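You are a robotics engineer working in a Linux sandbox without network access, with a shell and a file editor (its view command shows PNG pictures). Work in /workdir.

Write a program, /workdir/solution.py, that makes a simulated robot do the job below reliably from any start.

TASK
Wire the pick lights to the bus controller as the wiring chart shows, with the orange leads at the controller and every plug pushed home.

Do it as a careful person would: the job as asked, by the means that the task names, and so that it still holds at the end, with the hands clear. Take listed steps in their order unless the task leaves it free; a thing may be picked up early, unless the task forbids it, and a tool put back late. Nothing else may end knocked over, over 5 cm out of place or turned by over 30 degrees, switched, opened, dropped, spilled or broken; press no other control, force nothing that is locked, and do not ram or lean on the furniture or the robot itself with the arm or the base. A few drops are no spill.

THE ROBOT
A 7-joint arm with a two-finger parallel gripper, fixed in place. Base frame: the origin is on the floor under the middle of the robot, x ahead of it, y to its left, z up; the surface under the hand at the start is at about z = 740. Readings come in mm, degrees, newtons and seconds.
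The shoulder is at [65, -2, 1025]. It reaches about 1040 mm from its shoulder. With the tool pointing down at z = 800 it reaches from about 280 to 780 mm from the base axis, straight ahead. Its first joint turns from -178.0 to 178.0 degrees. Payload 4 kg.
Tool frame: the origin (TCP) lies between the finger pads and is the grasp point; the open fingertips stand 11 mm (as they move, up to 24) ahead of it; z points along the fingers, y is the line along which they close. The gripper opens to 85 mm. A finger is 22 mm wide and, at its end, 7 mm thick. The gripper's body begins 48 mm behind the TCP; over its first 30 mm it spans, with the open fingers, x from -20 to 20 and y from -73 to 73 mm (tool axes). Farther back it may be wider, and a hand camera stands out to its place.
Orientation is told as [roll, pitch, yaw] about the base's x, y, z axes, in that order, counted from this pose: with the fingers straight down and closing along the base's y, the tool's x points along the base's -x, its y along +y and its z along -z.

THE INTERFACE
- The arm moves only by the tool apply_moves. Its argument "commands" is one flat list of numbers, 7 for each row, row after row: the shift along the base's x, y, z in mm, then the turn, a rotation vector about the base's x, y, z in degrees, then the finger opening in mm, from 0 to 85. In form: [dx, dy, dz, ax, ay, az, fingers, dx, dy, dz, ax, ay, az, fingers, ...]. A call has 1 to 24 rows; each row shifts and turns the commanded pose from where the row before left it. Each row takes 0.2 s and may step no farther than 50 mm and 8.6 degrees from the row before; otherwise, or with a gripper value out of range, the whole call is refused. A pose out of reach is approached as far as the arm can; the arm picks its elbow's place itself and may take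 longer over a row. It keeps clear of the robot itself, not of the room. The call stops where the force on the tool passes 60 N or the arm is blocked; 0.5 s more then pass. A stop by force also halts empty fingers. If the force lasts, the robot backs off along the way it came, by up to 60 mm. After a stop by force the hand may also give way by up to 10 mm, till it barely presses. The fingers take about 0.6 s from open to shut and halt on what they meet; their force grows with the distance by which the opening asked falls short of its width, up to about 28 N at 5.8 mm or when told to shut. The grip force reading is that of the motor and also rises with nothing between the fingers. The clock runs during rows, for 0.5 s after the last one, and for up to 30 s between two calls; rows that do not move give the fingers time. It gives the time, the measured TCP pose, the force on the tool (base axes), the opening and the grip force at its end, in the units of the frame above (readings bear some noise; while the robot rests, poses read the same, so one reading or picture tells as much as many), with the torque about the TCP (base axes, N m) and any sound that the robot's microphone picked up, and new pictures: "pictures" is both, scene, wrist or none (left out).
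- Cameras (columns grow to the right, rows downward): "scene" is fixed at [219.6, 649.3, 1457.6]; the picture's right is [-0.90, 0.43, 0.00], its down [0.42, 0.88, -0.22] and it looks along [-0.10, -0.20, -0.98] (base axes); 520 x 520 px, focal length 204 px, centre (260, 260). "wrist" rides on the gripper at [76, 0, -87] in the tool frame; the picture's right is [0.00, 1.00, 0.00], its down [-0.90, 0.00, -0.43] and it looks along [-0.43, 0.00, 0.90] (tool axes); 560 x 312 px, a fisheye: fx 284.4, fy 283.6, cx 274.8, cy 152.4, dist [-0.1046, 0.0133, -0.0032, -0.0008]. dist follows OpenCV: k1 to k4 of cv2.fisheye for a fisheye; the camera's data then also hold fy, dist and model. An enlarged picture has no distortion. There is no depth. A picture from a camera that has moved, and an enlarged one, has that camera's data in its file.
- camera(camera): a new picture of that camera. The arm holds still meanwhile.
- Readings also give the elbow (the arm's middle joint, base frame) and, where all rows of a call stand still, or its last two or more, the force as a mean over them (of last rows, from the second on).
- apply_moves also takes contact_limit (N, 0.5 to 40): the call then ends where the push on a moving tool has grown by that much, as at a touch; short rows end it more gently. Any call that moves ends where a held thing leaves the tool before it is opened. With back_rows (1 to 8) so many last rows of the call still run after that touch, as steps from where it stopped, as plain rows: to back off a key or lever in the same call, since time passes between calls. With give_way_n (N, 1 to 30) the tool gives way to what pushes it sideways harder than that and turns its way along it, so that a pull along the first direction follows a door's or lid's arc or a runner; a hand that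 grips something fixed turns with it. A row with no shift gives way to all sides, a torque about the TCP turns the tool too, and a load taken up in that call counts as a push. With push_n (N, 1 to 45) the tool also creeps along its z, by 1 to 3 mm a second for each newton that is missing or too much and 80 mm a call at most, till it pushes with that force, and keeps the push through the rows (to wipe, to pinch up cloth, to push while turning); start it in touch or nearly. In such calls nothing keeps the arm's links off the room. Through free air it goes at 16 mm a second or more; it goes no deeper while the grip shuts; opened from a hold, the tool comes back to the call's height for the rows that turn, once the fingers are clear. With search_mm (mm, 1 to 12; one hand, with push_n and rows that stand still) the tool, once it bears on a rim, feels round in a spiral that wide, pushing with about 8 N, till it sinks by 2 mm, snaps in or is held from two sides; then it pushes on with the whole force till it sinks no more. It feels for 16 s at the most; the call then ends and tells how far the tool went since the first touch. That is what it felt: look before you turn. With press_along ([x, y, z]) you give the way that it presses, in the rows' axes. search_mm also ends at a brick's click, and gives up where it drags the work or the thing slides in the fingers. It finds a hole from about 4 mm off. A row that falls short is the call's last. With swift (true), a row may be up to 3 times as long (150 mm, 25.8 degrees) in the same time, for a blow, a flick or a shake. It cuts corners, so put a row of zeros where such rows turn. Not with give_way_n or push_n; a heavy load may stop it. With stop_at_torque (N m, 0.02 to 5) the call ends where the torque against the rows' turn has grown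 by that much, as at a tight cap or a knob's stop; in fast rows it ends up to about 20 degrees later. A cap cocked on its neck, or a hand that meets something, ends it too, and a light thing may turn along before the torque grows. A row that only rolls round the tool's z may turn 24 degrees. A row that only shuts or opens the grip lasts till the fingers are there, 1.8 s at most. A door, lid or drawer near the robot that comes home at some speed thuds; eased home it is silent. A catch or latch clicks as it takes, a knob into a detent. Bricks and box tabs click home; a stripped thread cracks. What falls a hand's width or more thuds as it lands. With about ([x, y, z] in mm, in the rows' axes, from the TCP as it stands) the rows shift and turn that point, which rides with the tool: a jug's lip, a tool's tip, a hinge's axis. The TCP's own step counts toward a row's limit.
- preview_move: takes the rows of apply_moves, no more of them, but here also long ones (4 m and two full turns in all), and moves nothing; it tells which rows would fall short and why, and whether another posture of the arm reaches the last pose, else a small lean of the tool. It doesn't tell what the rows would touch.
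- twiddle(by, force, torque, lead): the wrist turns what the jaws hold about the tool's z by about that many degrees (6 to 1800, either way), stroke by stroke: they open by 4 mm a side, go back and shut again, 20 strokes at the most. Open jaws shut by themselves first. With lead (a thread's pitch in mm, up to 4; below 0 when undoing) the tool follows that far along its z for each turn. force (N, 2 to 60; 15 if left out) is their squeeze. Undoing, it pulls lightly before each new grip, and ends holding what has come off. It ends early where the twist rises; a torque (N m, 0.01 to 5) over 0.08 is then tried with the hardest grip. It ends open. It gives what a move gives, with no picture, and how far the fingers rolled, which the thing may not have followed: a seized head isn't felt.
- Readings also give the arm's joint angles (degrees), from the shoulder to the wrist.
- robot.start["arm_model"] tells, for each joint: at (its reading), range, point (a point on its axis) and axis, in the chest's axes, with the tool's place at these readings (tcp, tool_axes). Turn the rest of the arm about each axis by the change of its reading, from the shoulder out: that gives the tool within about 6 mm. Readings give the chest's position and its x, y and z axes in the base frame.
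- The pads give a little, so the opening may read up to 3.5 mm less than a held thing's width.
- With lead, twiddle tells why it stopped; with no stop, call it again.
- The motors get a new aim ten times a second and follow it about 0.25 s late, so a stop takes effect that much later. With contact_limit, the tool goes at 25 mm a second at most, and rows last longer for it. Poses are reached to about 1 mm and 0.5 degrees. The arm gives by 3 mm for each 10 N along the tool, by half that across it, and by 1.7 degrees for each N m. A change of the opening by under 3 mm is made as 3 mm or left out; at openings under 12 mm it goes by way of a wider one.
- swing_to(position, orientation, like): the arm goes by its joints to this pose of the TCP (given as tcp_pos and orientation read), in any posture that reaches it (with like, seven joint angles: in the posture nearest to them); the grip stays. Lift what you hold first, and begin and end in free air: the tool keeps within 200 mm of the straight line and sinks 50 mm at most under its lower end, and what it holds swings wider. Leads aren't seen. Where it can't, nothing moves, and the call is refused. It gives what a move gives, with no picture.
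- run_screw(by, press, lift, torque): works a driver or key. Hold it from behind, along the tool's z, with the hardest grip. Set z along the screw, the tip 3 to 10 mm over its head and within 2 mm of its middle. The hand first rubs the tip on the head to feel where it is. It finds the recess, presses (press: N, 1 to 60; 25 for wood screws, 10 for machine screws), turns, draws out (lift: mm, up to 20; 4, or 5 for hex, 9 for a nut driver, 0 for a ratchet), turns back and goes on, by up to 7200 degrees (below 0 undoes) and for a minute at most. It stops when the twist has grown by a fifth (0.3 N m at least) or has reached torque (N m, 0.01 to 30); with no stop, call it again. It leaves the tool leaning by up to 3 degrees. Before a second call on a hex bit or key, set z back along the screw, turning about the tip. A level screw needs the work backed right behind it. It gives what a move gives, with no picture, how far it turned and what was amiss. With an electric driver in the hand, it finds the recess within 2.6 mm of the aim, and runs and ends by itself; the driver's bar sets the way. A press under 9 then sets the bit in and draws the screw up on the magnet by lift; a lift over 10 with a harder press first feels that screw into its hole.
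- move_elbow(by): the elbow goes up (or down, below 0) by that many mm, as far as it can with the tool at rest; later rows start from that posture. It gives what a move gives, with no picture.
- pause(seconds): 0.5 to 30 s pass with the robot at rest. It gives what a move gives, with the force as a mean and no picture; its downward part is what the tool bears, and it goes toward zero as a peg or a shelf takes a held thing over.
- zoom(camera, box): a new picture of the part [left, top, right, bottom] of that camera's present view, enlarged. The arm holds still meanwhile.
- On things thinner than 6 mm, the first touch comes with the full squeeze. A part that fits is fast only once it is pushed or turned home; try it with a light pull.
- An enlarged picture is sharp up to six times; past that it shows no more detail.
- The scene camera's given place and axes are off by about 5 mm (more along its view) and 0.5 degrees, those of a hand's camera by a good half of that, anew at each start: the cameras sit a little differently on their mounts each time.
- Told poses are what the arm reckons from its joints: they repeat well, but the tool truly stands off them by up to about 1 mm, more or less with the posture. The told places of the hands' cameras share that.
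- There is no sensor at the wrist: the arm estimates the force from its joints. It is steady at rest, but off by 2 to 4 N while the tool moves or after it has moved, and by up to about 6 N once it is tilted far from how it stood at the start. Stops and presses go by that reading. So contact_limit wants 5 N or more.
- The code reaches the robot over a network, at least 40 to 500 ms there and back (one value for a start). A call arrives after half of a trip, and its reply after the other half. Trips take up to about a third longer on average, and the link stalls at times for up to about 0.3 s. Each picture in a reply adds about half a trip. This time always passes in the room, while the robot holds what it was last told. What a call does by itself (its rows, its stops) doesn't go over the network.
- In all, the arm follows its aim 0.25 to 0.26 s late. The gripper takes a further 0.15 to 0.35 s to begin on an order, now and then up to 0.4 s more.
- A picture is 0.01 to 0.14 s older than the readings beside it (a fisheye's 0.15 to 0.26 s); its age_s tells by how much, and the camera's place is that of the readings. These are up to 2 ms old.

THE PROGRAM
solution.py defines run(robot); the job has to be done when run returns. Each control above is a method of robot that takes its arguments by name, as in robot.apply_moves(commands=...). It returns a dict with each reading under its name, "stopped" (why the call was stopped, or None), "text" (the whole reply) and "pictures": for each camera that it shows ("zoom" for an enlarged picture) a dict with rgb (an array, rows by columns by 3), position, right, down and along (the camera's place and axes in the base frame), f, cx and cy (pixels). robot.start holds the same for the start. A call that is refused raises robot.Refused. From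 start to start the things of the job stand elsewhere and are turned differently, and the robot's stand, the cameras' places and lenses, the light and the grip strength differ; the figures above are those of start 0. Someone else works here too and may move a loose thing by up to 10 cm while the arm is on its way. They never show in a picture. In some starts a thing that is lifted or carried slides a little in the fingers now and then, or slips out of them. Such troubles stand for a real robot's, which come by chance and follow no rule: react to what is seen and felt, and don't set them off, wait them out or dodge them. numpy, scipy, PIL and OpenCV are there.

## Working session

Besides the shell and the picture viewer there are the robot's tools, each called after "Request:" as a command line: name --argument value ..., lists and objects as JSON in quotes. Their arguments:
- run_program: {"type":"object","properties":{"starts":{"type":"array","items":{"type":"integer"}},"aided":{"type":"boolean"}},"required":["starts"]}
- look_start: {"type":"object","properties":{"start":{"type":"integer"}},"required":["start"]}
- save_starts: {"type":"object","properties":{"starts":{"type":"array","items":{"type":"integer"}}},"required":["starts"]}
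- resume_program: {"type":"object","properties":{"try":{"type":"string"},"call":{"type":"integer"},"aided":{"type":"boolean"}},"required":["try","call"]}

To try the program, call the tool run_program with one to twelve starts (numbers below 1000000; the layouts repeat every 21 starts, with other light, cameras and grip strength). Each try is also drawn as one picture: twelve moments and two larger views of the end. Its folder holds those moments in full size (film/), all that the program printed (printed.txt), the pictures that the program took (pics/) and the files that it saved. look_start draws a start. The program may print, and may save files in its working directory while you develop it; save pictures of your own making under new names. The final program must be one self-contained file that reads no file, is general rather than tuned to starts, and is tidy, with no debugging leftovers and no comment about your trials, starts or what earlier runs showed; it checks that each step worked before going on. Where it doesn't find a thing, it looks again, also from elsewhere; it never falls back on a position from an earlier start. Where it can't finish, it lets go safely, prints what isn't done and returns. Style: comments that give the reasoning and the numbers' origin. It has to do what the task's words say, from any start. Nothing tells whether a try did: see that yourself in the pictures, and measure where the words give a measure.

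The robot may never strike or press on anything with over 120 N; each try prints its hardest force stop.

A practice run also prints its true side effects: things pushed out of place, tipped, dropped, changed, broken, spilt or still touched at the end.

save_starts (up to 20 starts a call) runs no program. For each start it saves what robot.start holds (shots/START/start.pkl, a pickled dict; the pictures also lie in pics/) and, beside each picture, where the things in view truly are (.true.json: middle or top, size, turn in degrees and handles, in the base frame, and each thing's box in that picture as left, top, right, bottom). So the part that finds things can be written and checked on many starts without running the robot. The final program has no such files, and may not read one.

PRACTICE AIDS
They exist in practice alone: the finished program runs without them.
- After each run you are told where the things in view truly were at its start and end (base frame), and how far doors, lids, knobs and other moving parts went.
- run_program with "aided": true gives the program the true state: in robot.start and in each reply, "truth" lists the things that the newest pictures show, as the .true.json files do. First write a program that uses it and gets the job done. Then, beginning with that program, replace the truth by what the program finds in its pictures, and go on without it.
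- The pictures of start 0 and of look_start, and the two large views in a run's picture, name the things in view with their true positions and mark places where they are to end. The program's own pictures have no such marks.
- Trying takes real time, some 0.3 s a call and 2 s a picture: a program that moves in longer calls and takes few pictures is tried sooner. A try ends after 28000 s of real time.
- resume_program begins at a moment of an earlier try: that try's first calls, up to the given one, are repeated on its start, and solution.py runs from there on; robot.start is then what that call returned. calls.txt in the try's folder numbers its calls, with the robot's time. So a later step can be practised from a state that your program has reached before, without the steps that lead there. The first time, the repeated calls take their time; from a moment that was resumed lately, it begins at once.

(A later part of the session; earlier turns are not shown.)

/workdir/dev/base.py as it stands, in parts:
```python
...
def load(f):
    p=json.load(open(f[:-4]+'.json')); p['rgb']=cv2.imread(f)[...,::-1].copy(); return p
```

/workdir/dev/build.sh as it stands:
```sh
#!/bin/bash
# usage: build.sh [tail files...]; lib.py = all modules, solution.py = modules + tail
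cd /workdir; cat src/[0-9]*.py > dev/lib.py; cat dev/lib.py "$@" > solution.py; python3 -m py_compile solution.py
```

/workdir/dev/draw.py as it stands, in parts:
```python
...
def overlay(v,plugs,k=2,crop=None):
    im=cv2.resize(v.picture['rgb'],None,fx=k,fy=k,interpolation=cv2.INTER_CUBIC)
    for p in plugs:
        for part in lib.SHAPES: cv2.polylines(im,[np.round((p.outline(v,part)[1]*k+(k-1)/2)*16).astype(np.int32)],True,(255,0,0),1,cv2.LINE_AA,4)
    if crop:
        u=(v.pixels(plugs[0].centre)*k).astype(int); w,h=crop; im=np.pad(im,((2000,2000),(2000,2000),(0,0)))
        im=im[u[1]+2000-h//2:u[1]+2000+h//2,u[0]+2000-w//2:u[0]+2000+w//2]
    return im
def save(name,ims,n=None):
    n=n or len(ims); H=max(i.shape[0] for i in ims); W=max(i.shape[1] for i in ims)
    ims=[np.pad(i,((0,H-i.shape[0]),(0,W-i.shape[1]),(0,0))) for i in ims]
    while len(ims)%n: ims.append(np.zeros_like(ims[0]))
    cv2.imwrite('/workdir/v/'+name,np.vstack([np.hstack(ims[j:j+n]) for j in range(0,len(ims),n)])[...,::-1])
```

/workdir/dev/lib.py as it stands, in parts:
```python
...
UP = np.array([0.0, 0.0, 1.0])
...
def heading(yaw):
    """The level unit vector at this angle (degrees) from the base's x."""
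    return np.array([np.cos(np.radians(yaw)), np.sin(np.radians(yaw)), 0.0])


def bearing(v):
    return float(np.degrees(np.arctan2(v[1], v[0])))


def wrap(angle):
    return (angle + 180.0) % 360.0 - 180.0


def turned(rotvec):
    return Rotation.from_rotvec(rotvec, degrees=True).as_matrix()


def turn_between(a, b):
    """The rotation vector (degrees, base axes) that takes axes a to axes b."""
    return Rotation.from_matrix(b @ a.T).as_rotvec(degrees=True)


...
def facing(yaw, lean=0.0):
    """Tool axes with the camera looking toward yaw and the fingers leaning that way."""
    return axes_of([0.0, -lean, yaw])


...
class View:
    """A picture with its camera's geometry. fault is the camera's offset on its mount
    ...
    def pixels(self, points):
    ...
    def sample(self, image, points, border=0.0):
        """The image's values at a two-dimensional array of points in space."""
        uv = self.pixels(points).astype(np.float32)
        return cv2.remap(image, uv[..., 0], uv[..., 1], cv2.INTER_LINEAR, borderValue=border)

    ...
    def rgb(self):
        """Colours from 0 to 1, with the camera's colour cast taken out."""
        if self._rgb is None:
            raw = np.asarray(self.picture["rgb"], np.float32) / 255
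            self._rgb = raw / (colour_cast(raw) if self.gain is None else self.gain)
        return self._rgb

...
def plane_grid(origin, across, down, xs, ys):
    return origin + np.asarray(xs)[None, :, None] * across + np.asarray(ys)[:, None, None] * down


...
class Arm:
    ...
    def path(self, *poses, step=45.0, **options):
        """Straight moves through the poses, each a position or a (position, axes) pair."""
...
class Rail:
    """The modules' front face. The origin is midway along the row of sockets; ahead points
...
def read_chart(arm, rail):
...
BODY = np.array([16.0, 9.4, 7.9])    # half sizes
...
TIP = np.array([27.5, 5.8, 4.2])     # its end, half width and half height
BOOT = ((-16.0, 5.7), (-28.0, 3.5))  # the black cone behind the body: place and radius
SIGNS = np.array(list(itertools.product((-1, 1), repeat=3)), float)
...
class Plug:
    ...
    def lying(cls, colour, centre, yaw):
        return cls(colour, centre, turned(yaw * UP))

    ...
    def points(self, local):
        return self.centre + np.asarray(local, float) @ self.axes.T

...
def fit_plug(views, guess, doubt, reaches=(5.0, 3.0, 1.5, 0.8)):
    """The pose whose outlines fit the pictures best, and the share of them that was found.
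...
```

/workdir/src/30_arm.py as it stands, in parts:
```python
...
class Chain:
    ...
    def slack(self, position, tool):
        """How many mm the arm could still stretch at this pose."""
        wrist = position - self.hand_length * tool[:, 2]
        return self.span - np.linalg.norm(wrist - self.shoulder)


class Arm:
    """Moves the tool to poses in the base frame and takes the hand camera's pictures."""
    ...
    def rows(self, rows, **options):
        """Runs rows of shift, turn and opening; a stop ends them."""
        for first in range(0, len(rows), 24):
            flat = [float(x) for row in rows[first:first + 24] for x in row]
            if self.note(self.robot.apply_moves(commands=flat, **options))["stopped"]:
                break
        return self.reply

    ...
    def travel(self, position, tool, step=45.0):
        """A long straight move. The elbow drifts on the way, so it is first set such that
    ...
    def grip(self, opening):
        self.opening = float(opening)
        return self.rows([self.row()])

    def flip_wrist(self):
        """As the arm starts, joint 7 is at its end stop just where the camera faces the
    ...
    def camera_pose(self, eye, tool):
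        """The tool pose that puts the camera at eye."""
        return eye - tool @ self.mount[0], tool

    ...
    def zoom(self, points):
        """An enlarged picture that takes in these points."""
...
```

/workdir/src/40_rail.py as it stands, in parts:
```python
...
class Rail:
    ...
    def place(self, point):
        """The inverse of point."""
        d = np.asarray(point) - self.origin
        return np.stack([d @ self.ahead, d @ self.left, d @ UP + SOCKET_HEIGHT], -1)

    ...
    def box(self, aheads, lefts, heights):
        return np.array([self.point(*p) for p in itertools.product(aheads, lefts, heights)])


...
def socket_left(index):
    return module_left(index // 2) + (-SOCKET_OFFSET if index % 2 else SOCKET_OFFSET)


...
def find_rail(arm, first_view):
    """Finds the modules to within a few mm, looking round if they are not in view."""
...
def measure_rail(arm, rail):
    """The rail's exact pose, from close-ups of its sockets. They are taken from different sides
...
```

View /workdir/v/a.png

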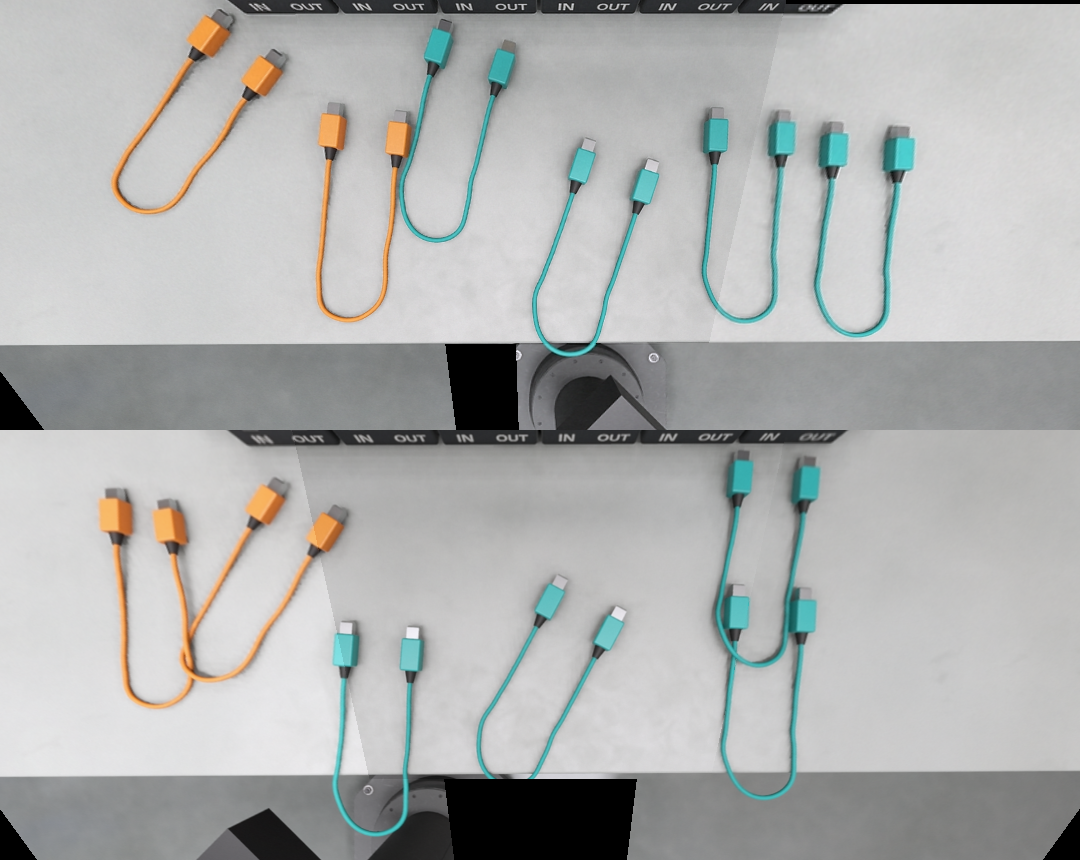

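```bash
cd /workdir && cat > src/70_survey.py <<'E'


# ---------------------------------------------------------------- the leads on the bench

CABLE_LENGTH = 355.0     # from boot to boot
COILED_GAP = 66.0        # an untouched lead lies in a U, its plugs side by side so far apart


def seated_plug(rail, socket, colour):
    return Plug.lying(colour, rail.socket(socket) - BODY[0] * rail.ahead, rail.yaw)


class TopView:
    """Pictures taken from one place, drawn onto the level of the lying plugs at 1 pixel to
    the mm. Plugs that are in their sockets are blanked out."""

    def __init__(self, views, rail, seated):
        self.views, self.rail = views, rail
        self.corner = rail.point(0, 560, BODY[2])
        self.axes = np.array([-rail.left, -rail.ahead])
        grid = plane_grid(self.corner, *self.axes, np.arange(1120), np.arange(440))
        self.tints = {c: np.zeros(grid.shape[:2], np.float32) for c in ("orange", "teal", "black")}
        self.source = np.full(grid.shape[:2], -1)
        nearest = np.full(grid.shape[:2], 0.5)
        for k, view in enumerate(views):
            uv = view.pixels(grid).astype(np.float32)
            off_centre = np.abs(uv / (np.array(view.rgb.shape[1::-1]) - 1) - 0.5).max(-1)
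            better = off_centre < nearest
            nearest[better], self.source[better] = off_centre[better], k
            for colour, tint in self.tints.items():
                tint[better] = cv2.remap(view.tint(colour), uv, None, cv2.INTER_LINEAR)[better]
        for socket, colour in seated.items():
            hull = cv2.convexHull(np.int32(self.cells(
                seated_plug(rail, socket, colour).points(SIGNS * (BODY + 1.5)))))
            for tint in self.tints.values():
                cv2.fillConvexPoly(tint, hull, 0.0)

    def cells(self, points):
        """Where points in space appear in this drawing, as (column, row)."""
        eye = self.views[0].origin
        rays = np.asarray(points) - eye
        return (eye + rays * (self.corner[2] - eye[2]) / rays[..., 2:] - self.corner) @ self.axes.T

    def point(self, cell):
        return self.corner + np.asarray(cell) @ self.axes


def lookup(image, cells):
    """The image's values at (column, row) places; 0 outside it."""
    col, row = np.moveaxis(np.rint(cells).astype(int), -1, 0)
    within = (col >= 0) & (col < image.shape[1]) & (row >= 0) & (row < image.shape[0])
    return image[row * within, col * within] * within


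def find_plugs(top, colour):
    """The loose plugs of a colour, the surest first, as (plug, sureness). A plug is a thick
    patch of the colour, with a black boot at one end and a bare tip at the other."""
    tint, black = top.tints[colour], top.tints["black"]
    depth = cv2.distanceTransform(np.uint8(tint > 0.5), cv2.DIST_L2, 3)
    seeds = 2.0 * np.argwhere(depth[::2, ::2] >= 4)[:, ::-1]
    if not len(seeds):
        return []
    yaws = np.arange(0, 360, 10.0)
    frames = np.array([[top.axes @ heading(yaw), top.axes @ heading(yaw + 90)] for yaw in yaws])

    def cover(image, xs, ys):
        local = np.array(list(itertools.product(xs, ys)), float)
        return lookup(image, seeds[:, None, None] + local @ frames).mean(-1)

    body = cover(tint, range(-14, 15, 4), (-7, -3, 3, 7))
    score = (2 * body - 1) * (0.5 + 0.4 * cover(black, (-20, -22, -24, -26), (-2, 0, 2))
                              + 0.1 * cover(tint, (-32, -36, -40), (0,))
                              - 0.2 * cover(tint, (21, 25), (-4, 0, 4))
                              - 0.2 * cover(tint, (-21, -25), (-8, 8)))
    score[body < 0.7] = 0
    found = []
    while score.max() > 0.4:
        seed, turn = np.unravel_index(score.argmax(), score.shape)
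        guess = Plug.lying(colour, top.point(seeds[seed]), yaws[turn])
        view = top.views[top.source[int(seeds[seed, 1]), int(seeds[seed, 0])]]
        plug, share = fit_plug([view], guess, (5, 5, 0.5, 3, 3, 12), (4.0, 2.5, 1.5))
        found.append((plug, score.max() * share))
        local = (top.point(seeds) - guess.centre) @ guess.axes
        score[(np.abs(local[:, 0]) < 24) & (np.abs(local[:, 1]) < 15)] = 0
    return sorted(found, key=lambda item: -item[1])


def trace_costs(top, ends):
    """For each two of these plugs, how badly a cable of the known length fits between them.
    A beam search follows the colour from each boot, and prefers gentle bends, so that it goes
    straight on at crossings."""
    step, turns = 6.0, np.radians(np.arange(-30, 31, 5))
    ink = np.minimum(cv2.GaussianBlur(top.tints[ends[0].colour], (0, 0), 1.2) / 0.8, 1)
    ink[top.source < 0] = 0.6
    boots = np.array([top.cells(p.points([[BOOT[1][0], 0, 0], [-40, 0, 0]])) for p in ends])
    outward = np.arctan2(*(boots[:, 1] - boots[:, 0]).T[::-1])
    costs = np.full((len(ends), len(ends)), np.inf)
    for first in range(len(ends)):
        at, way, cost = boots[first, :1], outward[[first]], np.zeros(1)
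        for length in np.arange(step, CABLE_LENGTH + 60, step):
            way, cost = (way[:, None] + turns).ravel(), (cost[:, None] + 3 * turns ** 2).ravel()
            stride = step * np.c_[np.cos(way), np.sin(way)]
            at = np.repeat(at, len(turns), 0) + stride
            cost += 2 - lookup(ink, at) - lookup(ink, at - stride / 2)
            order = np.argsort(cost)[:4000]
            keys = np.rint(np.c_[at[order] / 2.5, way[order] % (2 * np.pi) / 0.2]) @ [1e6, 1e3, 1]
            keep = order[np.sort(np.unique(keys, return_index=True)[1])[:500]]
            at, way, cost = at[keep], way[keep], cost[keep]
            if length > CABLE_LENGTH - 90:
                gap = np.linalg.norm(at[:, None] - boots[:, 0], axis=-1)
                total = cost[:, None] + (gap / 5) ** 2 + 4 * (1 + np.cos(way[:, None] - outward))
                costs[first] = np.minimum(costs[first],
                                          total.min(0) + ((length - CABLE_LENGTH) / 20) ** 2)
    return np.minimum(costs, costs.T)


def pairings(items):
    """All ways to split the items into twos; of an odd number, one stays out."""
    if len(items) < 2:
        yield []
        return
    if len(items) % 2:
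        yield from pairings(items[1:])
    for k in range(1, len(items)):
        for rest in pairings(items[1:k] + items[k + 1:]):
            yield [(items[0], items[k])] + rest


def pair_up(top, ends, earlier):
    """Which plugs share a cable, and by what margin that beats the next best answer. Beside
    the traced cable it counts if two plugs still lie in their U, or where an earlier pair lay."""
    costs = np.minimum(trace_costs(top, ends), 30.0)
    for (i, a), (j, b) in itertools.combinations(enumerate(ends), 2):
        along, across, _ = (b.centre - a.centre) @ a.axes
        odd = (along / 10) ** 2 + ((abs(across) - COILED_GAP) / 6) ** 2 + (wrap(a.yaw - b.yaw) / 12) ** 2
        moved = min((np.linalg.norm([a.centre - p.centre, b.centre - q.centre])
                     for pair in earlier for p, q in (pair, pair[::-1])), default=np.inf)
        costs[i, j] -= 10 * np.exp(-odd / 2) + 10 * np.exp(-moved / 25)
    ranked = sorted((sum(costs[pair] for pair in way), way) for way in pairings(list(range(len(ends)))))
    margin = ranked[1][0] - ranked[0][0] if len(ranked) > 1 else np.inf
    return [(ends[i], ends[j]) for i, j in ranked[0][1]], margin
E
dev/build.sh && cat > dev/t_survey.py <<'E'
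import sys; sys.path.insert(0,'/workdir/dev')
from lib import *
import pickle,time
np.set_printoptions(precision=1,suppress=True,linewidth=200)
for d in ('011_start0','011_start11','011_start17','010_start8'):
    L=pickle.load(open('runs/%s/log.pkl'%d,'rb'))
    log,o,y,g=L[:4]; f=L[4] if len(L)>4 else np.zeros(6)
    rail=Rail(o,y); views=[View(l[1],f,g) for l in log if l[0]=='survey']
    t=time.time(); top=TopView(views,rail,{}); t1=time.time()
    for c in ('orange','teal'):
        t2=time.time(); F=find_plugs(top,c); t3=time.time()
        print(d,c,[(np.round(p.centre[:2]).astype(int).tolist(),round(p.yaw-90),round(float(s),2)) for p,s in F])
        ends=[p for p,s in F]
        C=trace_costs(top,ends); t4=time.time()
        print(np.sort(C,1)[:,:2].T)
        print(pair_up(top,ends,[])[1],'times %.2f %.2f %.2f'%(t1-t,t3-t2,t4-t3))
E
python3 dev/t_survey.py
```

```text
011_start0 orange [([125, 763], -86, 0.83), ([134, 698], -85, 0.79), ([187, 557], -52, 0.76), ([145, 609], -52, 0.75), ([125, 764], -76, 0.51)]
[[  2.3   2.3   2.5   2.5   2.4]
 [100.6   2.4  90.8  89.9  99.3]]
1.146663979629242 times 0.18 0.03 0.19
011_start0 teal [([309, 534], -63, 0.88), ([297, 408], -63, 0.86), ([279, 593], -63, 0.82), ([458, 286], -46, 0.82), ([529, 192], -46, 0.81), ([486, 241], -47, 0.81), ([413, 334], -46, 0.8), ([327, 349], -63, 0.76)]
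[[ 2.9  2.5  2.9  2.6  2.5  2.5  2.6  2.5]
 [77.4 87.7 81.2 48.9 48.9 41.3 41.3 89.7]]
73.88133693018503 times 0.18 0.06 0.32
011_start11 orange [([611, 157], -65, 0.64), ([583, 217], -65, 0.62), ([681, 332], -54, 0.53), ([641, 384], -52, 0.51)]
[[ 2.2  2.2  2.1  2.1]
 [93.4 36.1 93.  36.1]]
75.47829619789522 times 0.16 0.03 0.16
011_start11 teal [([663, 18], -95, 0.85), ([650, -95], -116, 0.83), ([513, -291], -92, 0.83), ([509, -357], -91, 0.83), ([621, -155], -117, 0.81), ([669, 84], -94, 0.8), ([521, -165], -118, 0.74), ([489, -223], -118, 0.65)]
[[ 2.8  2.6  2.4  2.4  2.6  2.8  9.   9. ]
 [78.6 57.2 79.6 79.6 76.6 73.4 57.2 97.9]]
68.07433294969562 times 0.16 0.05 0.33
011_start17 orange [([420, 414], -83, 0.77), ([443, 352], -80, 0.72), ([307, 511], -43, 0.69), ([338, 465], -39, 0.62)]
[[2.5 2.5 2.1 2.1]
 [5.5 7.1 5.5 7.1]]
11.533649445108408 times 0.14 0.03 0.16
011_start17 teal [([553, 144], -73, 0.8), ([817, 46], -51, 0.73), ([775, 96], -51, 0.72), ([677, 4], -48, 0.69), ([375, 254], -51, 0.65), ([572, 81], -73, 0.62), ([721, -44], -46, 0.61), ([418, 204], -50, 0.58)]
[[ 7.7  2.4  2.4  2.5  3.   7.7  2.5  3. ]
 [88.6 22.5 22.7 22.5 90.1 91.7 19.9 99.8]]
60.0995006151246 times 0.14 0.05 0.34
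010_start8 orange [([296, 595], -18, 0.68), ([233, 615], -18, 0.65), ([213, 774], -63, 0.44)]
[[  2.2   2.2  40.8]
 [ 81.4  80.4 582.6]]
37.71095393061996 times 0.15 0.02 0.12
010_start8 teal [([624, 170], -15, 0.91), ([543, 313], -20, 0.88), ([605, 290], -20, 0.84), ([462, 401], -40, 0.84), ([513, 359], -40, 0.83), ([371, 529], -45, 0.8), ([562, 192], -16, 0.8), ([417, 482], -45, 0.79)]
[[ 2.9  3.   3.   2.4  2.4  2.4  2.9  2.4]
 [72.1 17.4 65.3 68.9 65.3 75.9 17.4 77.9]]
60.20056801672479 times 0.15 0.07 0.33
```

```bash
cd /workdir && cat > dev/t2.py <<'E'
import sys; sys.path.insert(0,'/workdir/dev')
from lib import *
import pickle,time, draw
ims=[]
for d in ('011_start11','010_start8'):
    L=pickle.load(open('runs/%s/log.pkl'%d,'rb'))
    log,o,y,g=L[:4]; f=L[4] if len(L)>4 else np.zeros(6)
    rail=Rail(o,y); views=[View(l[1],f,g) for l in log if l[0]=='survey']
    top=TopView(views,rail,{})
    F=find_plugs(top,'orange')
    ims.append(draw.overlay(views[0],[p for p,s in F],1))
    ims.append(np.uint8(np.dstack([top.tints['orange'],top.tints['teal']+0.2*(top.source<0),top.tints['black']])*255)[:,:560])
draw.save('a.png',ims,2)
E
python3 dev/t2.py
```

```text
(no output)
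```

View /workdir/v/a.png

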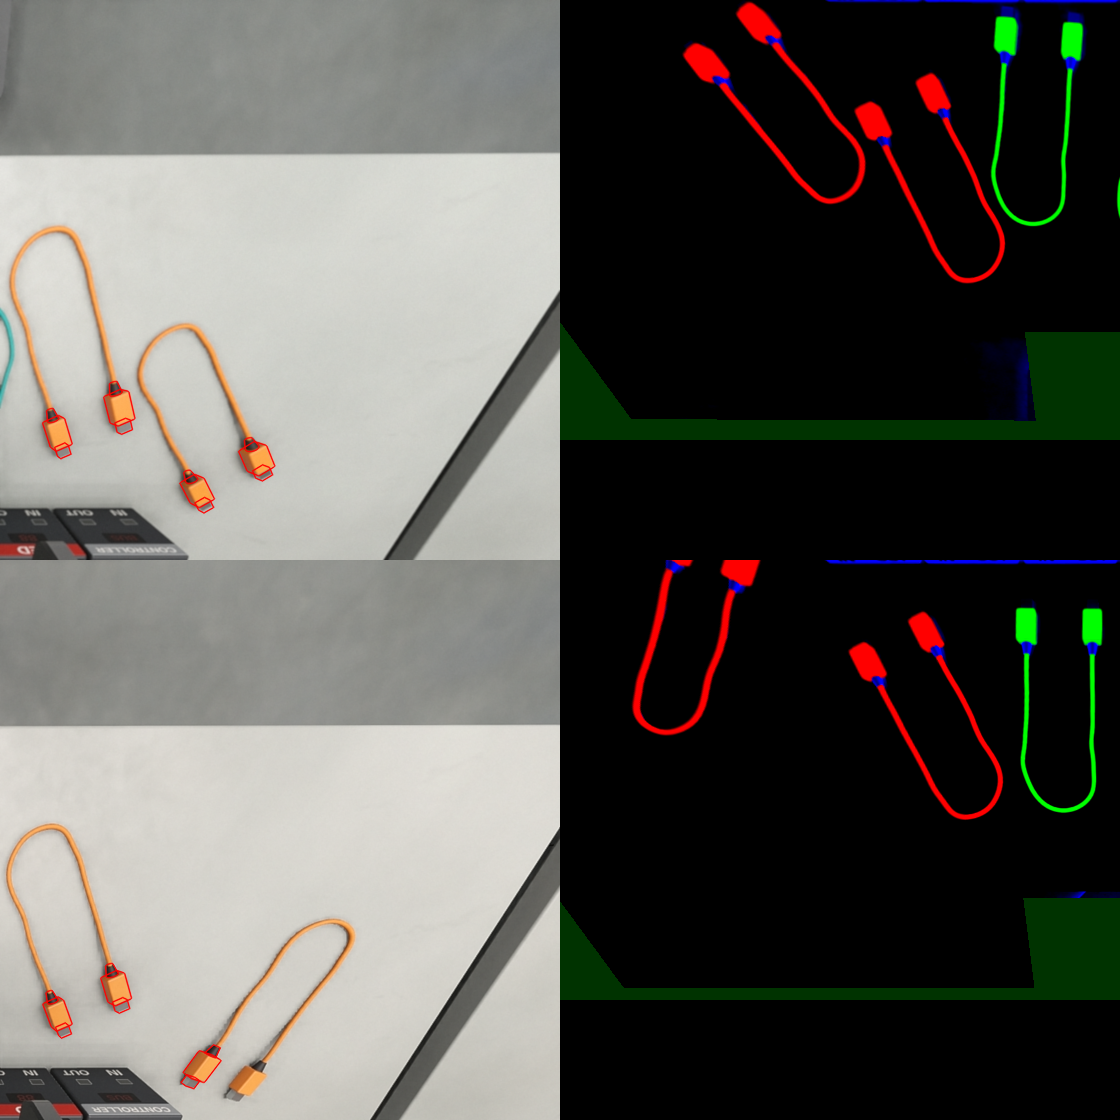

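```bash
cd /workdir && python3 - <<'E'
p='src/70_survey.py'; s=open(p).read()
s=s.replace("self.corner = rail.point(0, 560, BODY[2])","self.corner = rail.point(120, 580, BODY[2])")
s=s.replace("np.arange(1120), np.arange(440))","np.arange(1160), np.arange(570))")
s=s.replace("""        for socket, colour in seated.items():
            hull = cv2.convexHull(np.int32(self.cells(
                seated_plug(rail, socket, colour).points(SIGNS * (BODY + 1.5)))))
            for tint in self.tints.values():
""","""        blanks = [seated_plug(rail, *entry).points(SIGNS * (BODY + 1.5)) for entry in seated.items()]
        for corners in blanks + [rail.box([0, 150], [-297, 297], [0, 100])]:
            hull = cv2.convexHull(np.int32(self.cells(corners)))
            for tint in self.tints.values():
""")
s=s.replace("the mm. Plugs that are in their sockets are blanked out.","the mm. The modules and the plugs that are in them are blanked out.")
s=s.replace("""        found.append((plug, score.max() * share))
""","""        if all(np.linalg.norm(plug.centre - other.centre) > 13 for other, _ in found):
            found.append((plug, score.max() * share))
""")
open(p,'w').write(s)
E
cat > src/80_hand.py <<'E'


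# ---------------------------------------------------------------- picking and plugging

FINGERTIP = 24.0         # how far the nearly shut fingers' ends stand ahead of the TCP
FINGER_HALF_WIDTH = 11.0
PICK_OPENING = 31.0      # 6 mm of play on either side of a plug
HOVER = 75.0             # the hand looks at a plug from so far back along the fingers
CARRY_HEIGHT = 75.0      # of a carried plug: over the seated ones, whose tops are at 44


class Mishap(Exception):
    """A step failed; a fresh look and another try may mend it."""


def grasp_pose(plug, lean, floor, shift=0.0):
    """The tool pose that takes a plug by its flanks, with the camera over the cable and the
    fingers' lowest corner at the height floor."""
    tool = facing(plug.yaw, lean)
    ends = plug.centre + shift * heading(plug.yaw)
    ends[2] = floor + FINGER_HALF_WIDTH * abs(tool[2, 0])
    return ends - FINGERTIP * tool[:, 2], tool


def choose_lean(arm, rail, plug, socket):
    """The least lean at which the arm reaches both the plug and the socket, or None. The hand
    needs 12 degrees to clear the modules; past 36 its camera would come too near the bench."""
    seated = seated_plug(rail, socket, plug.colour)
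    for spare in (35, 12):
        for lean in range(12, 37, 3):
            poses = [grasp_pose(p, lean, p.centre[2] - 6) for p in (plug, seated)]
            if min(arm.chain.slack(*pose) for pose in poses) > spare:
                return lean
    return None


def close_look(arm, plug):
    """Where a plug lies now, from an enlarged picture; also that picture."""
    view = arm.zoom(plug.points(SIGNS * [50, 50, 0]))
    fitted, share = fit_plug([view], plug, (5, 5, 0.7, 4, 4, 10))
    if share < 0.5:
        raise Mishap("the plug is no longer where it was seen")
    return fitted, view


def flanks_are_clear(view, plug):
    """Whether nothing coloured lies where the fingers are to come down."""
    xs, ys = np.arange(-15, 16.0), np.arange(BODY[1] + 3, PICK_OPENING / 2 + 9)
    spots = [plug_side for side in (-1, 1) for plug_side in
             plane_grid(plug.centre - 5 * UP, plug.axes[:, 0], side * plug.axes[:, 1], xs, ys)]
    return all((view.sample(view.tint(c), np.array(spots)) > 0.6).sum() < 6 for c in ("orange", "teal"))


def pick(arm, rail, plug, lean):
    """Takes a plug from the bench. Gives its pose in the tool's axes."""
    arm.opening = PICK_OPENING
    position, tool = grasp_pose(plug, lean, rail.bench + 2)
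    hover = position - HOVER * tool[:, 2]
    arm.travel(hover + 50 * UP, tool)
    arm.path(hover)
    plug, view = close_look(arm, plug)
    # A cable lying beside the plug is 4.5 mm thick: the fingers then stop above it.
    floor = plug.centre[2] - BODY[2] + (2.0 if flanks_are_clear(view, plug) else 5.5)
    position, tool = grasp_pose(plug, lean, max(floor, rail.bench + 2))
    arm.path((position - 45 * tool[:, 2], tool), position - 22 * tool[:, 2])
    arm.path(position, step=5, contact_limit=10)
    if np.linalg.norm(arm.position - position) > 4:
        raise Mishap("the fingers came down on something")
    arm.grip(0)
    if abs(arm.width - 2 * BODY[1]) > 1.5:
        raise Mishap(f"the fingers shut to {arm.width:.1f} mm, which is not a plug's width")
    return Plug(plug.colour, (plug.centre - arm.position) @ arm.tool * [1, 0, 1],
                arm.tool.T @ turned(bearing(-arm.tool[:, 0]) * UP))


def in_hand(arm, held):
    return Plug(held.colour, arm.position + arm.tool @ held.centre, arm.tool @ held.axes)


def pose_for(held, centre, axes):
    """The tool pose that gives a held plug this place and these axes."""
    tool = axes @ held.axes.T
    return centre - tool @ held.centre, tool


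def check_hold(arm):
    if abs(arm.width - 2 * BODY[1]) > 3:
        raise Mishap("the plug slipped out of the fingers")


def measure_hold(arm, held):
    """The held plug's pose in the tool's axes, from a picture. Between the flat pads it can
    only slide and pitch."""
    guess = in_hand(arm, held)
    view = arm.zoom(guess.points(SIGNS * [38, 22, 10]))
    plug, share = fit_plug([view], guess, (4, 1, 3, 1, 10, 1))
    if share < 0.45:
        raise Mishap("the plug was not seen between the fingers")
    return Plug(held.colour, (plug.centre - arm.position) @ arm.tool, arm.tool.T @ plug.axes)


def carry(arm, rail, held, socket):
    """Brings the held plug in front of a socket, level and with its tip 12 mm from the face."""
    level = turned(rail.yaw * UP)
    ahead, left, _ = rail.place(in_hand(arm, held).centre)
    lifted = rail.point(min(ahead - 15, -60), left, CARRY_HEIGHT)
    arm.path(pose_for(held, lifted, in_hand(arm, held).axes), step=20)
    check_hold(arm)
    arm.travel(*pose_for(held, rail.point(-70, socket_left(socket), CARRY_HEIGHT), level), step=25)
    check_hold(arm)
    before = rail.socket(socket) - (TIP[0] + 12) * rail.ahead
    arm.path(pose_for(held, before + 25 * UP, level), pose_for(held, before, level), step=12)
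    check_hold(arm)


def push_home(arm, rail, held, socket):
    """Pushes the held plug into the socket in front of it, till its latch snaps."""
    level, home = turned(rail.yaw * UP), rail.socket(socket) - BODY[0] * rail.ahead
    held = measure_hold(arm, held)
    arm.path(pose_for(held, home - 16 * rail.ahead, level), step=8)
    rest = arm.force
    arm.rows([arm.row(3 * rail.ahead)] * 4 + [arm.row()])
    if (rest - arm.force) @ rail.ahead > 13:
        raise Mishap("the plug met the socket's rim")
    # The latch takes about 25 N, and the arm gives by about 0.55 mm for each newton.
    for push in (10, 4, 3, 3, 3):
        reply = arm.rows([arm.row(push / 3 * rail.ahead)] * 3 + [arm.row()])
        if "snap" in reply["text"]:
            return True
    return False


def let_go(arm):
    """Eases off, opens the fingers and draws them back."""
    arm.rows([arm.row()])
    arm.grip(PICK_OPENING)
    arm.path(arm.position - HOVER * arm.tool[:, 2], step=25)
E
cat > dev/run_v1.py <<'E'


def survey(arm, rail, seated, earlier):
    arm.travel(*arm.camera_pose(rail.point(-290, 0, 420), facing(rail.yaw, 0)))
    views = [arm.zoom(rail.box([-400, 40], [left - 190, left + 190], [0])) for left in (330, 0, -330)]
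    top = TopView(views, rail, seated)
    return top


def run(robot):
    import pickle
    out = open('dev.txt', 'w')
    def log(*a): print(*a, file=out, flush=True)
    class Spy:
        def __init__(s): s.start = robot.start; s.Refused = robot.Refused; s.n = 0
        def __getattr__(s, name):
            def call(**k):
                r = getattr(robot, name)(**k); s.n += 1
                if name in ('apply_moves',):
                    heard = [l for l in r['text'].split('\n') if 'heard' in l]
                    log('   #%d t%.0f' % (s.n, r['time']), np.round(R[0].place(r['tcp_pos']), 1) if R else '', 'F', np.round(np.array(r['force']) @ np.array([R[0].ahead, R[0].left, UP]).T) if R else '', 'w', r['gripper_width'], r['finger_force'], r['stopped'] or '', *heard)
                else: log('   #%d' % s.n, name)
                return r
            return call
    R = []
    arm = Arm(Spy())
    first = View(arm.lens, gain=arm.gain)
    arm.flip_wrist()
    rail = find_rail(arm, first)
    links = read_chart(arm, rail)
    rail = measure_rail(arm, rail); R.append(rail)
    pickle.dump((rail.origin, rail.yaw, arm.gain, arm.fault), open('cal.pkl', 'wb'))
    fp = fit_plug
    def fit_logged(views, guess, doubt, *a):
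        p, share = fp(views, guess, doubt, *a)
        if not a: log('   fit', np.round((p.centre - guess.centre) @ guess.axes, 1), np.round(turn_between(guess.axes, p.axes) @ guess.axes, 1), round(share, 2))
        return p, share
    globals()['fit_plug'] = fit_logged
    seated, earlier = {}, []
    for attempt in range(16):
        if len(seated) == 12: break
        top = survey(arm, rail, seated, earlier)
        half = [(a, b, c) if a in seated else (b, a, c) for a, b, c in links if (a in seated) != (b in seated)]
        leads = {}
        for c in ('orange', 'teal'):
            want = sum(s not in seated for a, b, k in links if k == c for s in (a, b))
            found = find_plugs(top, c)
            log(c, want, [(np.round(rail.place(p.centre)[:2]).astype(int).tolist(), round(wrap(p.yaw - rail.yaw)), round(float(s), 2)) for p, s in found])
            ends = [p for p, s in found[:want]] + [seated_plug(rail, a, c) for a, b, k in half if k == c]
            leads[c], margin = pair_up(top, ends, earlier) if ends else ([], 0)
            log('margin', margin)
        earlier = leads['orange'] + leads['teal']
        if half:
            a, socket, c = half[0]
            plug = [p for p, q in leads[c] if q.centre[2] > rail.bench + 30][0]
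        else:
            options = []
            for c in leads:
                todo = [(min(a, b), max(a, b)) for a, b, k in links if k == c and a not in seated]
                pairs = [sorted(pair, key=lambda p: -rail.place(p.centre)[1]) for pair in leads[c]]
                if not pairs: continue
                cost = [[sum(np.linalg.norm(p.centre - rail.socket(s)) ** 2 for p, s in zip(pair, link)) for link in todo] for pair in pairs]
                for i, j in zip(*linear_sum_assignment(cost)):
                    near = max(rail.place(p.centre)[0] - max(0, abs(rail.place(p.centre)[1]) - 300) * 2 for p in pairs[i])
                    k = 0 if sum(socket_left(s) - rail.place(p.centre)[1] for p, s in zip(pairs[i], todo[j])) > 0 else 1
                    options.append((-near, todo[j][k], pairs[i][k]))
            _, socket, plug = min(options, key=lambda o: o[0])
        lean = choose_lean(arm, rail, plug, socket)
        log('PLUG', np.round(rail.place(plug.centre)), '->', socket, 'lean', lean)
        try:
            held = pick(arm, rail, plug, lean or 36)
            carry(arm, rail, held, socket)
            ok = push_home(arm, rail, held, socket)
            log('SNAP', ok)
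            seated[socket] = plug.colour
        except Mishap as e:
            log('MISHAP', e)
        let_go(arm)
    survey(arm, rail, seated, earlier)
    print(sorted(seated))
E
dev/build.sh dev/run_v1.py && python3 dev/t_survey.py | grep orange
```

```text
011_start0 orange [([125, 763], -86, 0.83), ([134, 698], -85, 0.79), ([187, 557], -52, 0.76), ([145, 609], -51, 0.75)]
011_start11 orange [([611, 157], -65, 0.64), ([583, 217], -65, 0.62), ([681, 332], -54, 0.53), ([641, 384], -52, 0.51)]
011_start17 orange [([420, 414], -83, 0.77), ([443, 352], -80, 0.72), ([307, 511], -43, 0.69), ([338, 465], -39, 0.62)]
010_start8 orange [([183, 833], -63, 0.77), ([213, 774], -63, 0.75), ([296, 595], -18, 0.68), ([233, 615], -18, 0.65)]
```

Request:
run_program --starts '[0,17]'

```text
start 0: the program ran to its end; ended at 433 s after 273 calls; force stops 0; side effects: none; picture: runs/012_start0/film.png
truly, at the start (base frame, mm): orange lead middle [22.0, 713.0, 744.0]; orange plug middle [128.0, 762.0, 748.0], turned -82.0 degrees; orange plug middle [138.0, 697.0, 748.0], turned -82.0 degrees; teal lead middle [198.0, 507.0, 744.0]; teal plug middle [281.0, 592.0, 748.0], turned -63.0 degrees; teal plug middle [311.0, 533.0, 748.0], turned -63.0 degrees; teal lead middle [425.0, 142.0, 744.0]; teal plug middle [488.0, 241.0, 748.0], turned -49.0 degrees; teal plug middle [531.0, 191.0, 748.0], turned -49.0 degrees; teal lead middle [354.0, 234.0, 744.0]; teal plug middle [414.0, 334.0, 748.0], turned -47.0 degrees; teal plug middle [459.0, 286.0, 748.0], turned -47.0 degrees; teal lead middle [213.0, 328.0, 744.0]; teal plug middle [298.0, 408.0, 748.0], turned -63.0 degrees; teal plug middle [328.0, 349.0, 748.0], turned -63.0 degrees; orange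 lead middle [79.0, 513.0, 744.0]
truly, at the end (base frame, mm): orange lead middle [158.0, 586.0, 781.0]; orange plug middle [174.0, 730.0, 776.0], turned -44.0 degrees; orange plug middle [251.0, 549.0, 749.0], turned -130.0 degrees; teal lead middle [268.0, 508.0, 759.0]; teal plug middle [245.0, 659.0, 776.0], turned -44.0 degrees; teal plug middle [418.0, 486.0, 776.0], turned -45.0 degrees; teal lead middle [431.0, 318.0, 760.0]; teal plug middle [489.0, 415.0, 776.0], turned -45.0 degrees; teal plug middle [528.0, 377.0, 776.0], turned -45.0 degrees; teal lead middle [408.0, 367.0, 761.0]; teal plug middle [386.0, 518.0, 776.0], turned -44.0 degrees; teal plug middle [560.0, 344.0, 776.0], turned -46.0 degrees; teal lead middle [327.0, 427.0, 760.0]; teal plug middle [348.0, 556.0, 776.0], turned -45.0 degrees; teal plug middle [457.0, 448.0, 776.0], turned -45.0 degrees; orange lead middle [186.0, 568.0, 760.0]
[0, 1, 2, 3, 4, 5, 6, 7, 8, 9, 10, 11]

start 17: the program crashed; ended at 146 s after 101 calls; force stops 0; side effects: none; picture: runs/012_start17/film.png
truly, at the start (base frame, mm): orange lead middle [251.0, 406.0, 745.0]; orange plug middle [310.0, 513.0, 748.0], turned -43.0 degrees; orange plug middle [341.0, 467.0, 749.0], turned -35.0 degrees; teal lead middle [314.0, 158.0, 743.0]; teal plug middle [377.0, 256.0, 748.0], turned -49.0 degrees; teal plug middle [420.0, 206.0, 748.0], turned -49.0 degrees; teal lead middle [616.0, -95.0, 744.0]; teal plug middle [678.0, 5.0, 748.0], turned -48.0 degrees; teal plug middle [722.0, -44.0, 748.0], turned -48.0 degrees; teal lead middle [708.0, 2.0, 746.0]; teal plug middle [775.0, 96.0, 748.0], turned -50.0 degrees; teal plug middle [817.0, 45.0, 748.0], turned -50.0 degrees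; teal lead middle [457.0, 81.0, 744.0]; teal plug middle [554.0, 145.0, 748.0], turned -73.0 degrees; teal plug middle [573.0, 82.0, 748.0], turned -73.0 degrees; orange lead middle [326.0, 359.0, 746.0]
truly, at the end (base frame, mm): orange lead middle [341.0, 311.0, 746.0]; orange plug middle [305.0, 437.0, 748.0], turned -1.0 degrees; orange plug middle [423.0, 399.0, 748.0], turned -11.0 degrees; teal lead middle [314.0, 158.0, 743.0]; teal plug middle [377.0, 256.0, 748.0], turned -49.0 degrees; teal plug middle [420.0, 206.0, 748.0], turned -49.0 degrees; teal lead middle [616.0, -95.0, 744.0]; teal plug middle [678.0, 5.0, 748.0], turned -48.0 degrees; teal plug middle [722.0, -44.0, 748.0], turned -48.0 degrees; teal lead middle [710.0, 37.0, 764.0]; teal plug middle [773.0, 132.0, 776.0], turned -45.0 degrees; teal plug middle [811.0, 93.0, 776.0], turned -45.0 degrees; teal lead middle [457.0, 81.0, 744.0]; teal plug middle [554.0, 145.0, 748.0], turned -73.0 degrees; teal plug middle [573.0, 82.0, 748.0], turned -73.0 degrees; orange lead middle [456.0, 291.0, 757.0]
Traceback (most recent call last):
  File "solution.py", line 1001, in run
    plug = [p for p, q in leads[c] if q.centre[2] > rail.bench + 30][0]
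           ~~~~~~~~~~~~~~~~~~~~~~~~~~~~~~~~~~~~~~~~~~~~~~~~~~~~~~~~~^^^
IndexError: list index out of range
```

```bash
cd /workdir; head -60 runs/012_start0/dev.txt | cut -c1-220; grep -v '^   #' runs/012_start0/dev.txt | grep -v -e '^orange' -e '^teal' -e margin| cut -c1-200 | tail -48
```

```text
   #1 swing_to
   #2 swing_to
   #3 swing_to
   #4 t17  F  w 85.1 0.0 
   #5 camera
   #6 move_elbow
   #7 t21  F  w 85.1 0.1 
   #8 zoom
   #9 t26  F  w 85.1 0.1 
   #10 zoom
   #11 t28  F  w 85.1 0.1 
   #12 zoom
   #13 t31  F  w 85.1 0.0 
   #14 zoom
   #15 move_elbow
   #16 t36  F  w 85.1 0.0 
   #17 zoom
   #18 t39  F  w 85.1 0.1 
   #19 zoom
   #20 t42  F  w 85.1 0.1 
   #21 zoom
   #22 move_elbow
   #23 t47  F  w 85.1 0.2 
   #24 zoom
   #25 t49  F  w 85.1 0.1 
   #26 zoom
   #27 t53 [-214.8   -0.4  332.2] F [-0.  0.  1.] w 85.1 0.0 
   #28 zoom
   #29 zoom
   #30 zoom
orange 4 [([-129, 142], -7, 0.72), ([-65, 277], -34, 0.69), ([-27, 331], -48, 0.68), ([-121, 207], -6, 0.62)]
margin 68.53847137837585
teal 8 [([-156, -41], -18, 0.86), ([-177, -104], -18, 0.81), ([-126, -176], -3, 0.8), ([-58, 39], -18, 0.8), ([-38, 102], -18, 0.8), ([-129, -241], -4, 0.79), ([-141, -293], -4, 0.77), ([-145, -358], -3, 0.75)]
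margin 66.26600145662692
PLUG [-58.  39.   8.] -> 7 lean 12
   #31 t58 [-78.   46.1 150.5] F [-0. -1.  2.] w 31.7 0.0 
   #32 t59 [-78.3  44.8 101.5] F [0. 0. 3.] w 31.7 0.0 
   #33 zoom
   fit [ 0.4 -2.   0.1] [-1.4  2.6  0. ] 0.96
   #34 t61 [-67.7  40.2  48.8] F [-1. -1.  2.] w 31.7 0.1 
   #35 t63 [-62.6  38.8  27.8] F [-1. -0.  3.] w 31.7 0.0 
   #36 t65 [-62.6  38.8  28.5] F [-1. -1.  4.] w 19.2 28.0 
   #37 t67 [-78.   39.   95.3] F [-0. -1.  0.] w 19.2 27.6 
   #38 t69 [-74.7 -73.8  96.1] F [-1.  0.  1.] w 18.9 27.9 
   #39 t71 [-44.1 -72.5  56.9] F [-1.  0.  2.] w 18.9 27.6 
   #40 zoom
   fit [ 0.9  0.1 -0.2] [ 0.1 -5.4 -0.1] 0.96
   #41 t73 [-34.5 -72.8  57.1] F [-1. -0.  1.] w 18.9 27.7 
   #42 t75 [-25.  -73.3  57.4] F [-5. -1.  4.] w 18.9 27.8 
   #43 t77 [-18.3 -73.2  57.6] F [-15.  -3.   6.] w 18.9 28.0  heard: snap
SNAP True
   #44 t78 [-18.3 -73.2  57.6] F [-15.  -3.   6.] w 18.9 28.0 
   #45 t80 [-18.3 -73.2  57.7] F [-1. -1.  2.] w 30.7 0.0 
   #46 t81 [-20.2 -73.6 131.8] F [-0.  0.  1.] w 30.7 0.1 
   #47 t84 [-214.2   -0.   332.5] F [-1. -0.  1.] w 30.7 0.1 
   #48 zoom
   #49 zoom
   #50 zoom
orange 4 [([-66, 278], -34, 0.72), ([-129, 142], -7, 0.71), ([-27, 332], -47, 0.69), ([-121, 208], -6, 0.67)]
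margin 87.78987024241198
PLUG [-58.  39.   8.] -> 7 lean 12
   fit [ 0.4 -2.   0.1] [-1.4  2.6  0. ] 0.96
   fit [ 0.9  0.1 -0.2] [ 0.1 -5.4 -0.1] 0.96
SNAP True
PLUG [-47.  84.   8.] -> 2 lean 12
   fit [-1.1 -1.5  0. ] [0.2 2.6 0. ] 0.95
   fit [ 0.3  0.2 -0.2] [ 0.1 -0.6  0. ] 0.96
SNAP True
PLUG [-66. 278.   8.] -> 3 lean 12
   fit [ 1.4 -2.1  0.4] [ 0.3 -2.8 -2.3] 0.93
   fit [0.1 0.1 0.5] [ 0.1 -0.4  0. ] 0.71
SNAP True
PLUG [-52. 294.   8.] -> 0 lean 12
   fit [-2.5 -3.   0.3] [ 0.6 -1.2 -1.4] 0.91
   fit [-0.  -0.1  0.6] [0.  0.1 0.2] 0.8
SNAP True
PLUG [-129.  142.    8.] -> 4 lean 12
   fit [ 0.4 -1.7  0.1] [1.4 0.9 1. ] 0.67
   fit [-0.3 -0.2  0.3] [0.1 1.8 0.1] 0.67
SNAP True
PLUG [-108.  209.    8.] -> 1 lean 12
   fit [-1.6 -2.4 -0. ] [-0.4  4.3  0.1] 0.8
   fit [-0.7 -0.4  1. ] [ 0.1 -0.6  0.1] 0.74
SNAP True
PLUG [-126. -176.    8.] -> 6 lean 12
   fit [ 0.4 -0.9 -0.1] [3.1 2.9 0.7] 0.96
   fit [ 0.3 -0.3  0.3] [ 0.1 -0.9  0.1] 0.96
SNAP True
PLUG [-121. -226.    8.] -> 11 lean 12
   fit [ 1.9 -0.1  0. ] [-0.5  3.1  0.2] 0.91
   fit [ 0.6 -0.3  0.3] [ 0.1 -0.7 -0.1] 0.95
SNAP True
PLUG [-141. -293.    8.] -> 9 lean 12
   fit [ 0.9 -1.7 -0. ] [3.6 2.1 0. ] 0.95
   fit [ 0.4 -0.2 -0.1] [ 0.1 -0.8 -0. ] 0.96
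SNAP True
PLUG [-133. -351.    8.] -> 10 lean 12
   fit [ 1.9 -0.1  0. ] [ 0.6 -0.1  0.4] 0.92
   fit [ 0.9 -0.1  0.2] [ 0.1 -2.9  0. ] 0.95
SNAP True
PLUG [-150.   -8.    8.] -> 5 lean 12
   fit [ 0.1 -1.4  0. ] [ 0.2  2.9 -0. ] 0.93
   fit [0.4 0.1 0.2] [ 0.2 -1.2 -0. ] 0.95
SNAP True
PLUG [-168. -104.    8.] -> 8 lean 12
   fit [ 1.3 -0.7 -0. ] [0.5 2.4 0.2] 0.94
   fit [0.6 0.  0.2] [ 0.1 -0.8 -0.3] 0.96
SNAP True
```

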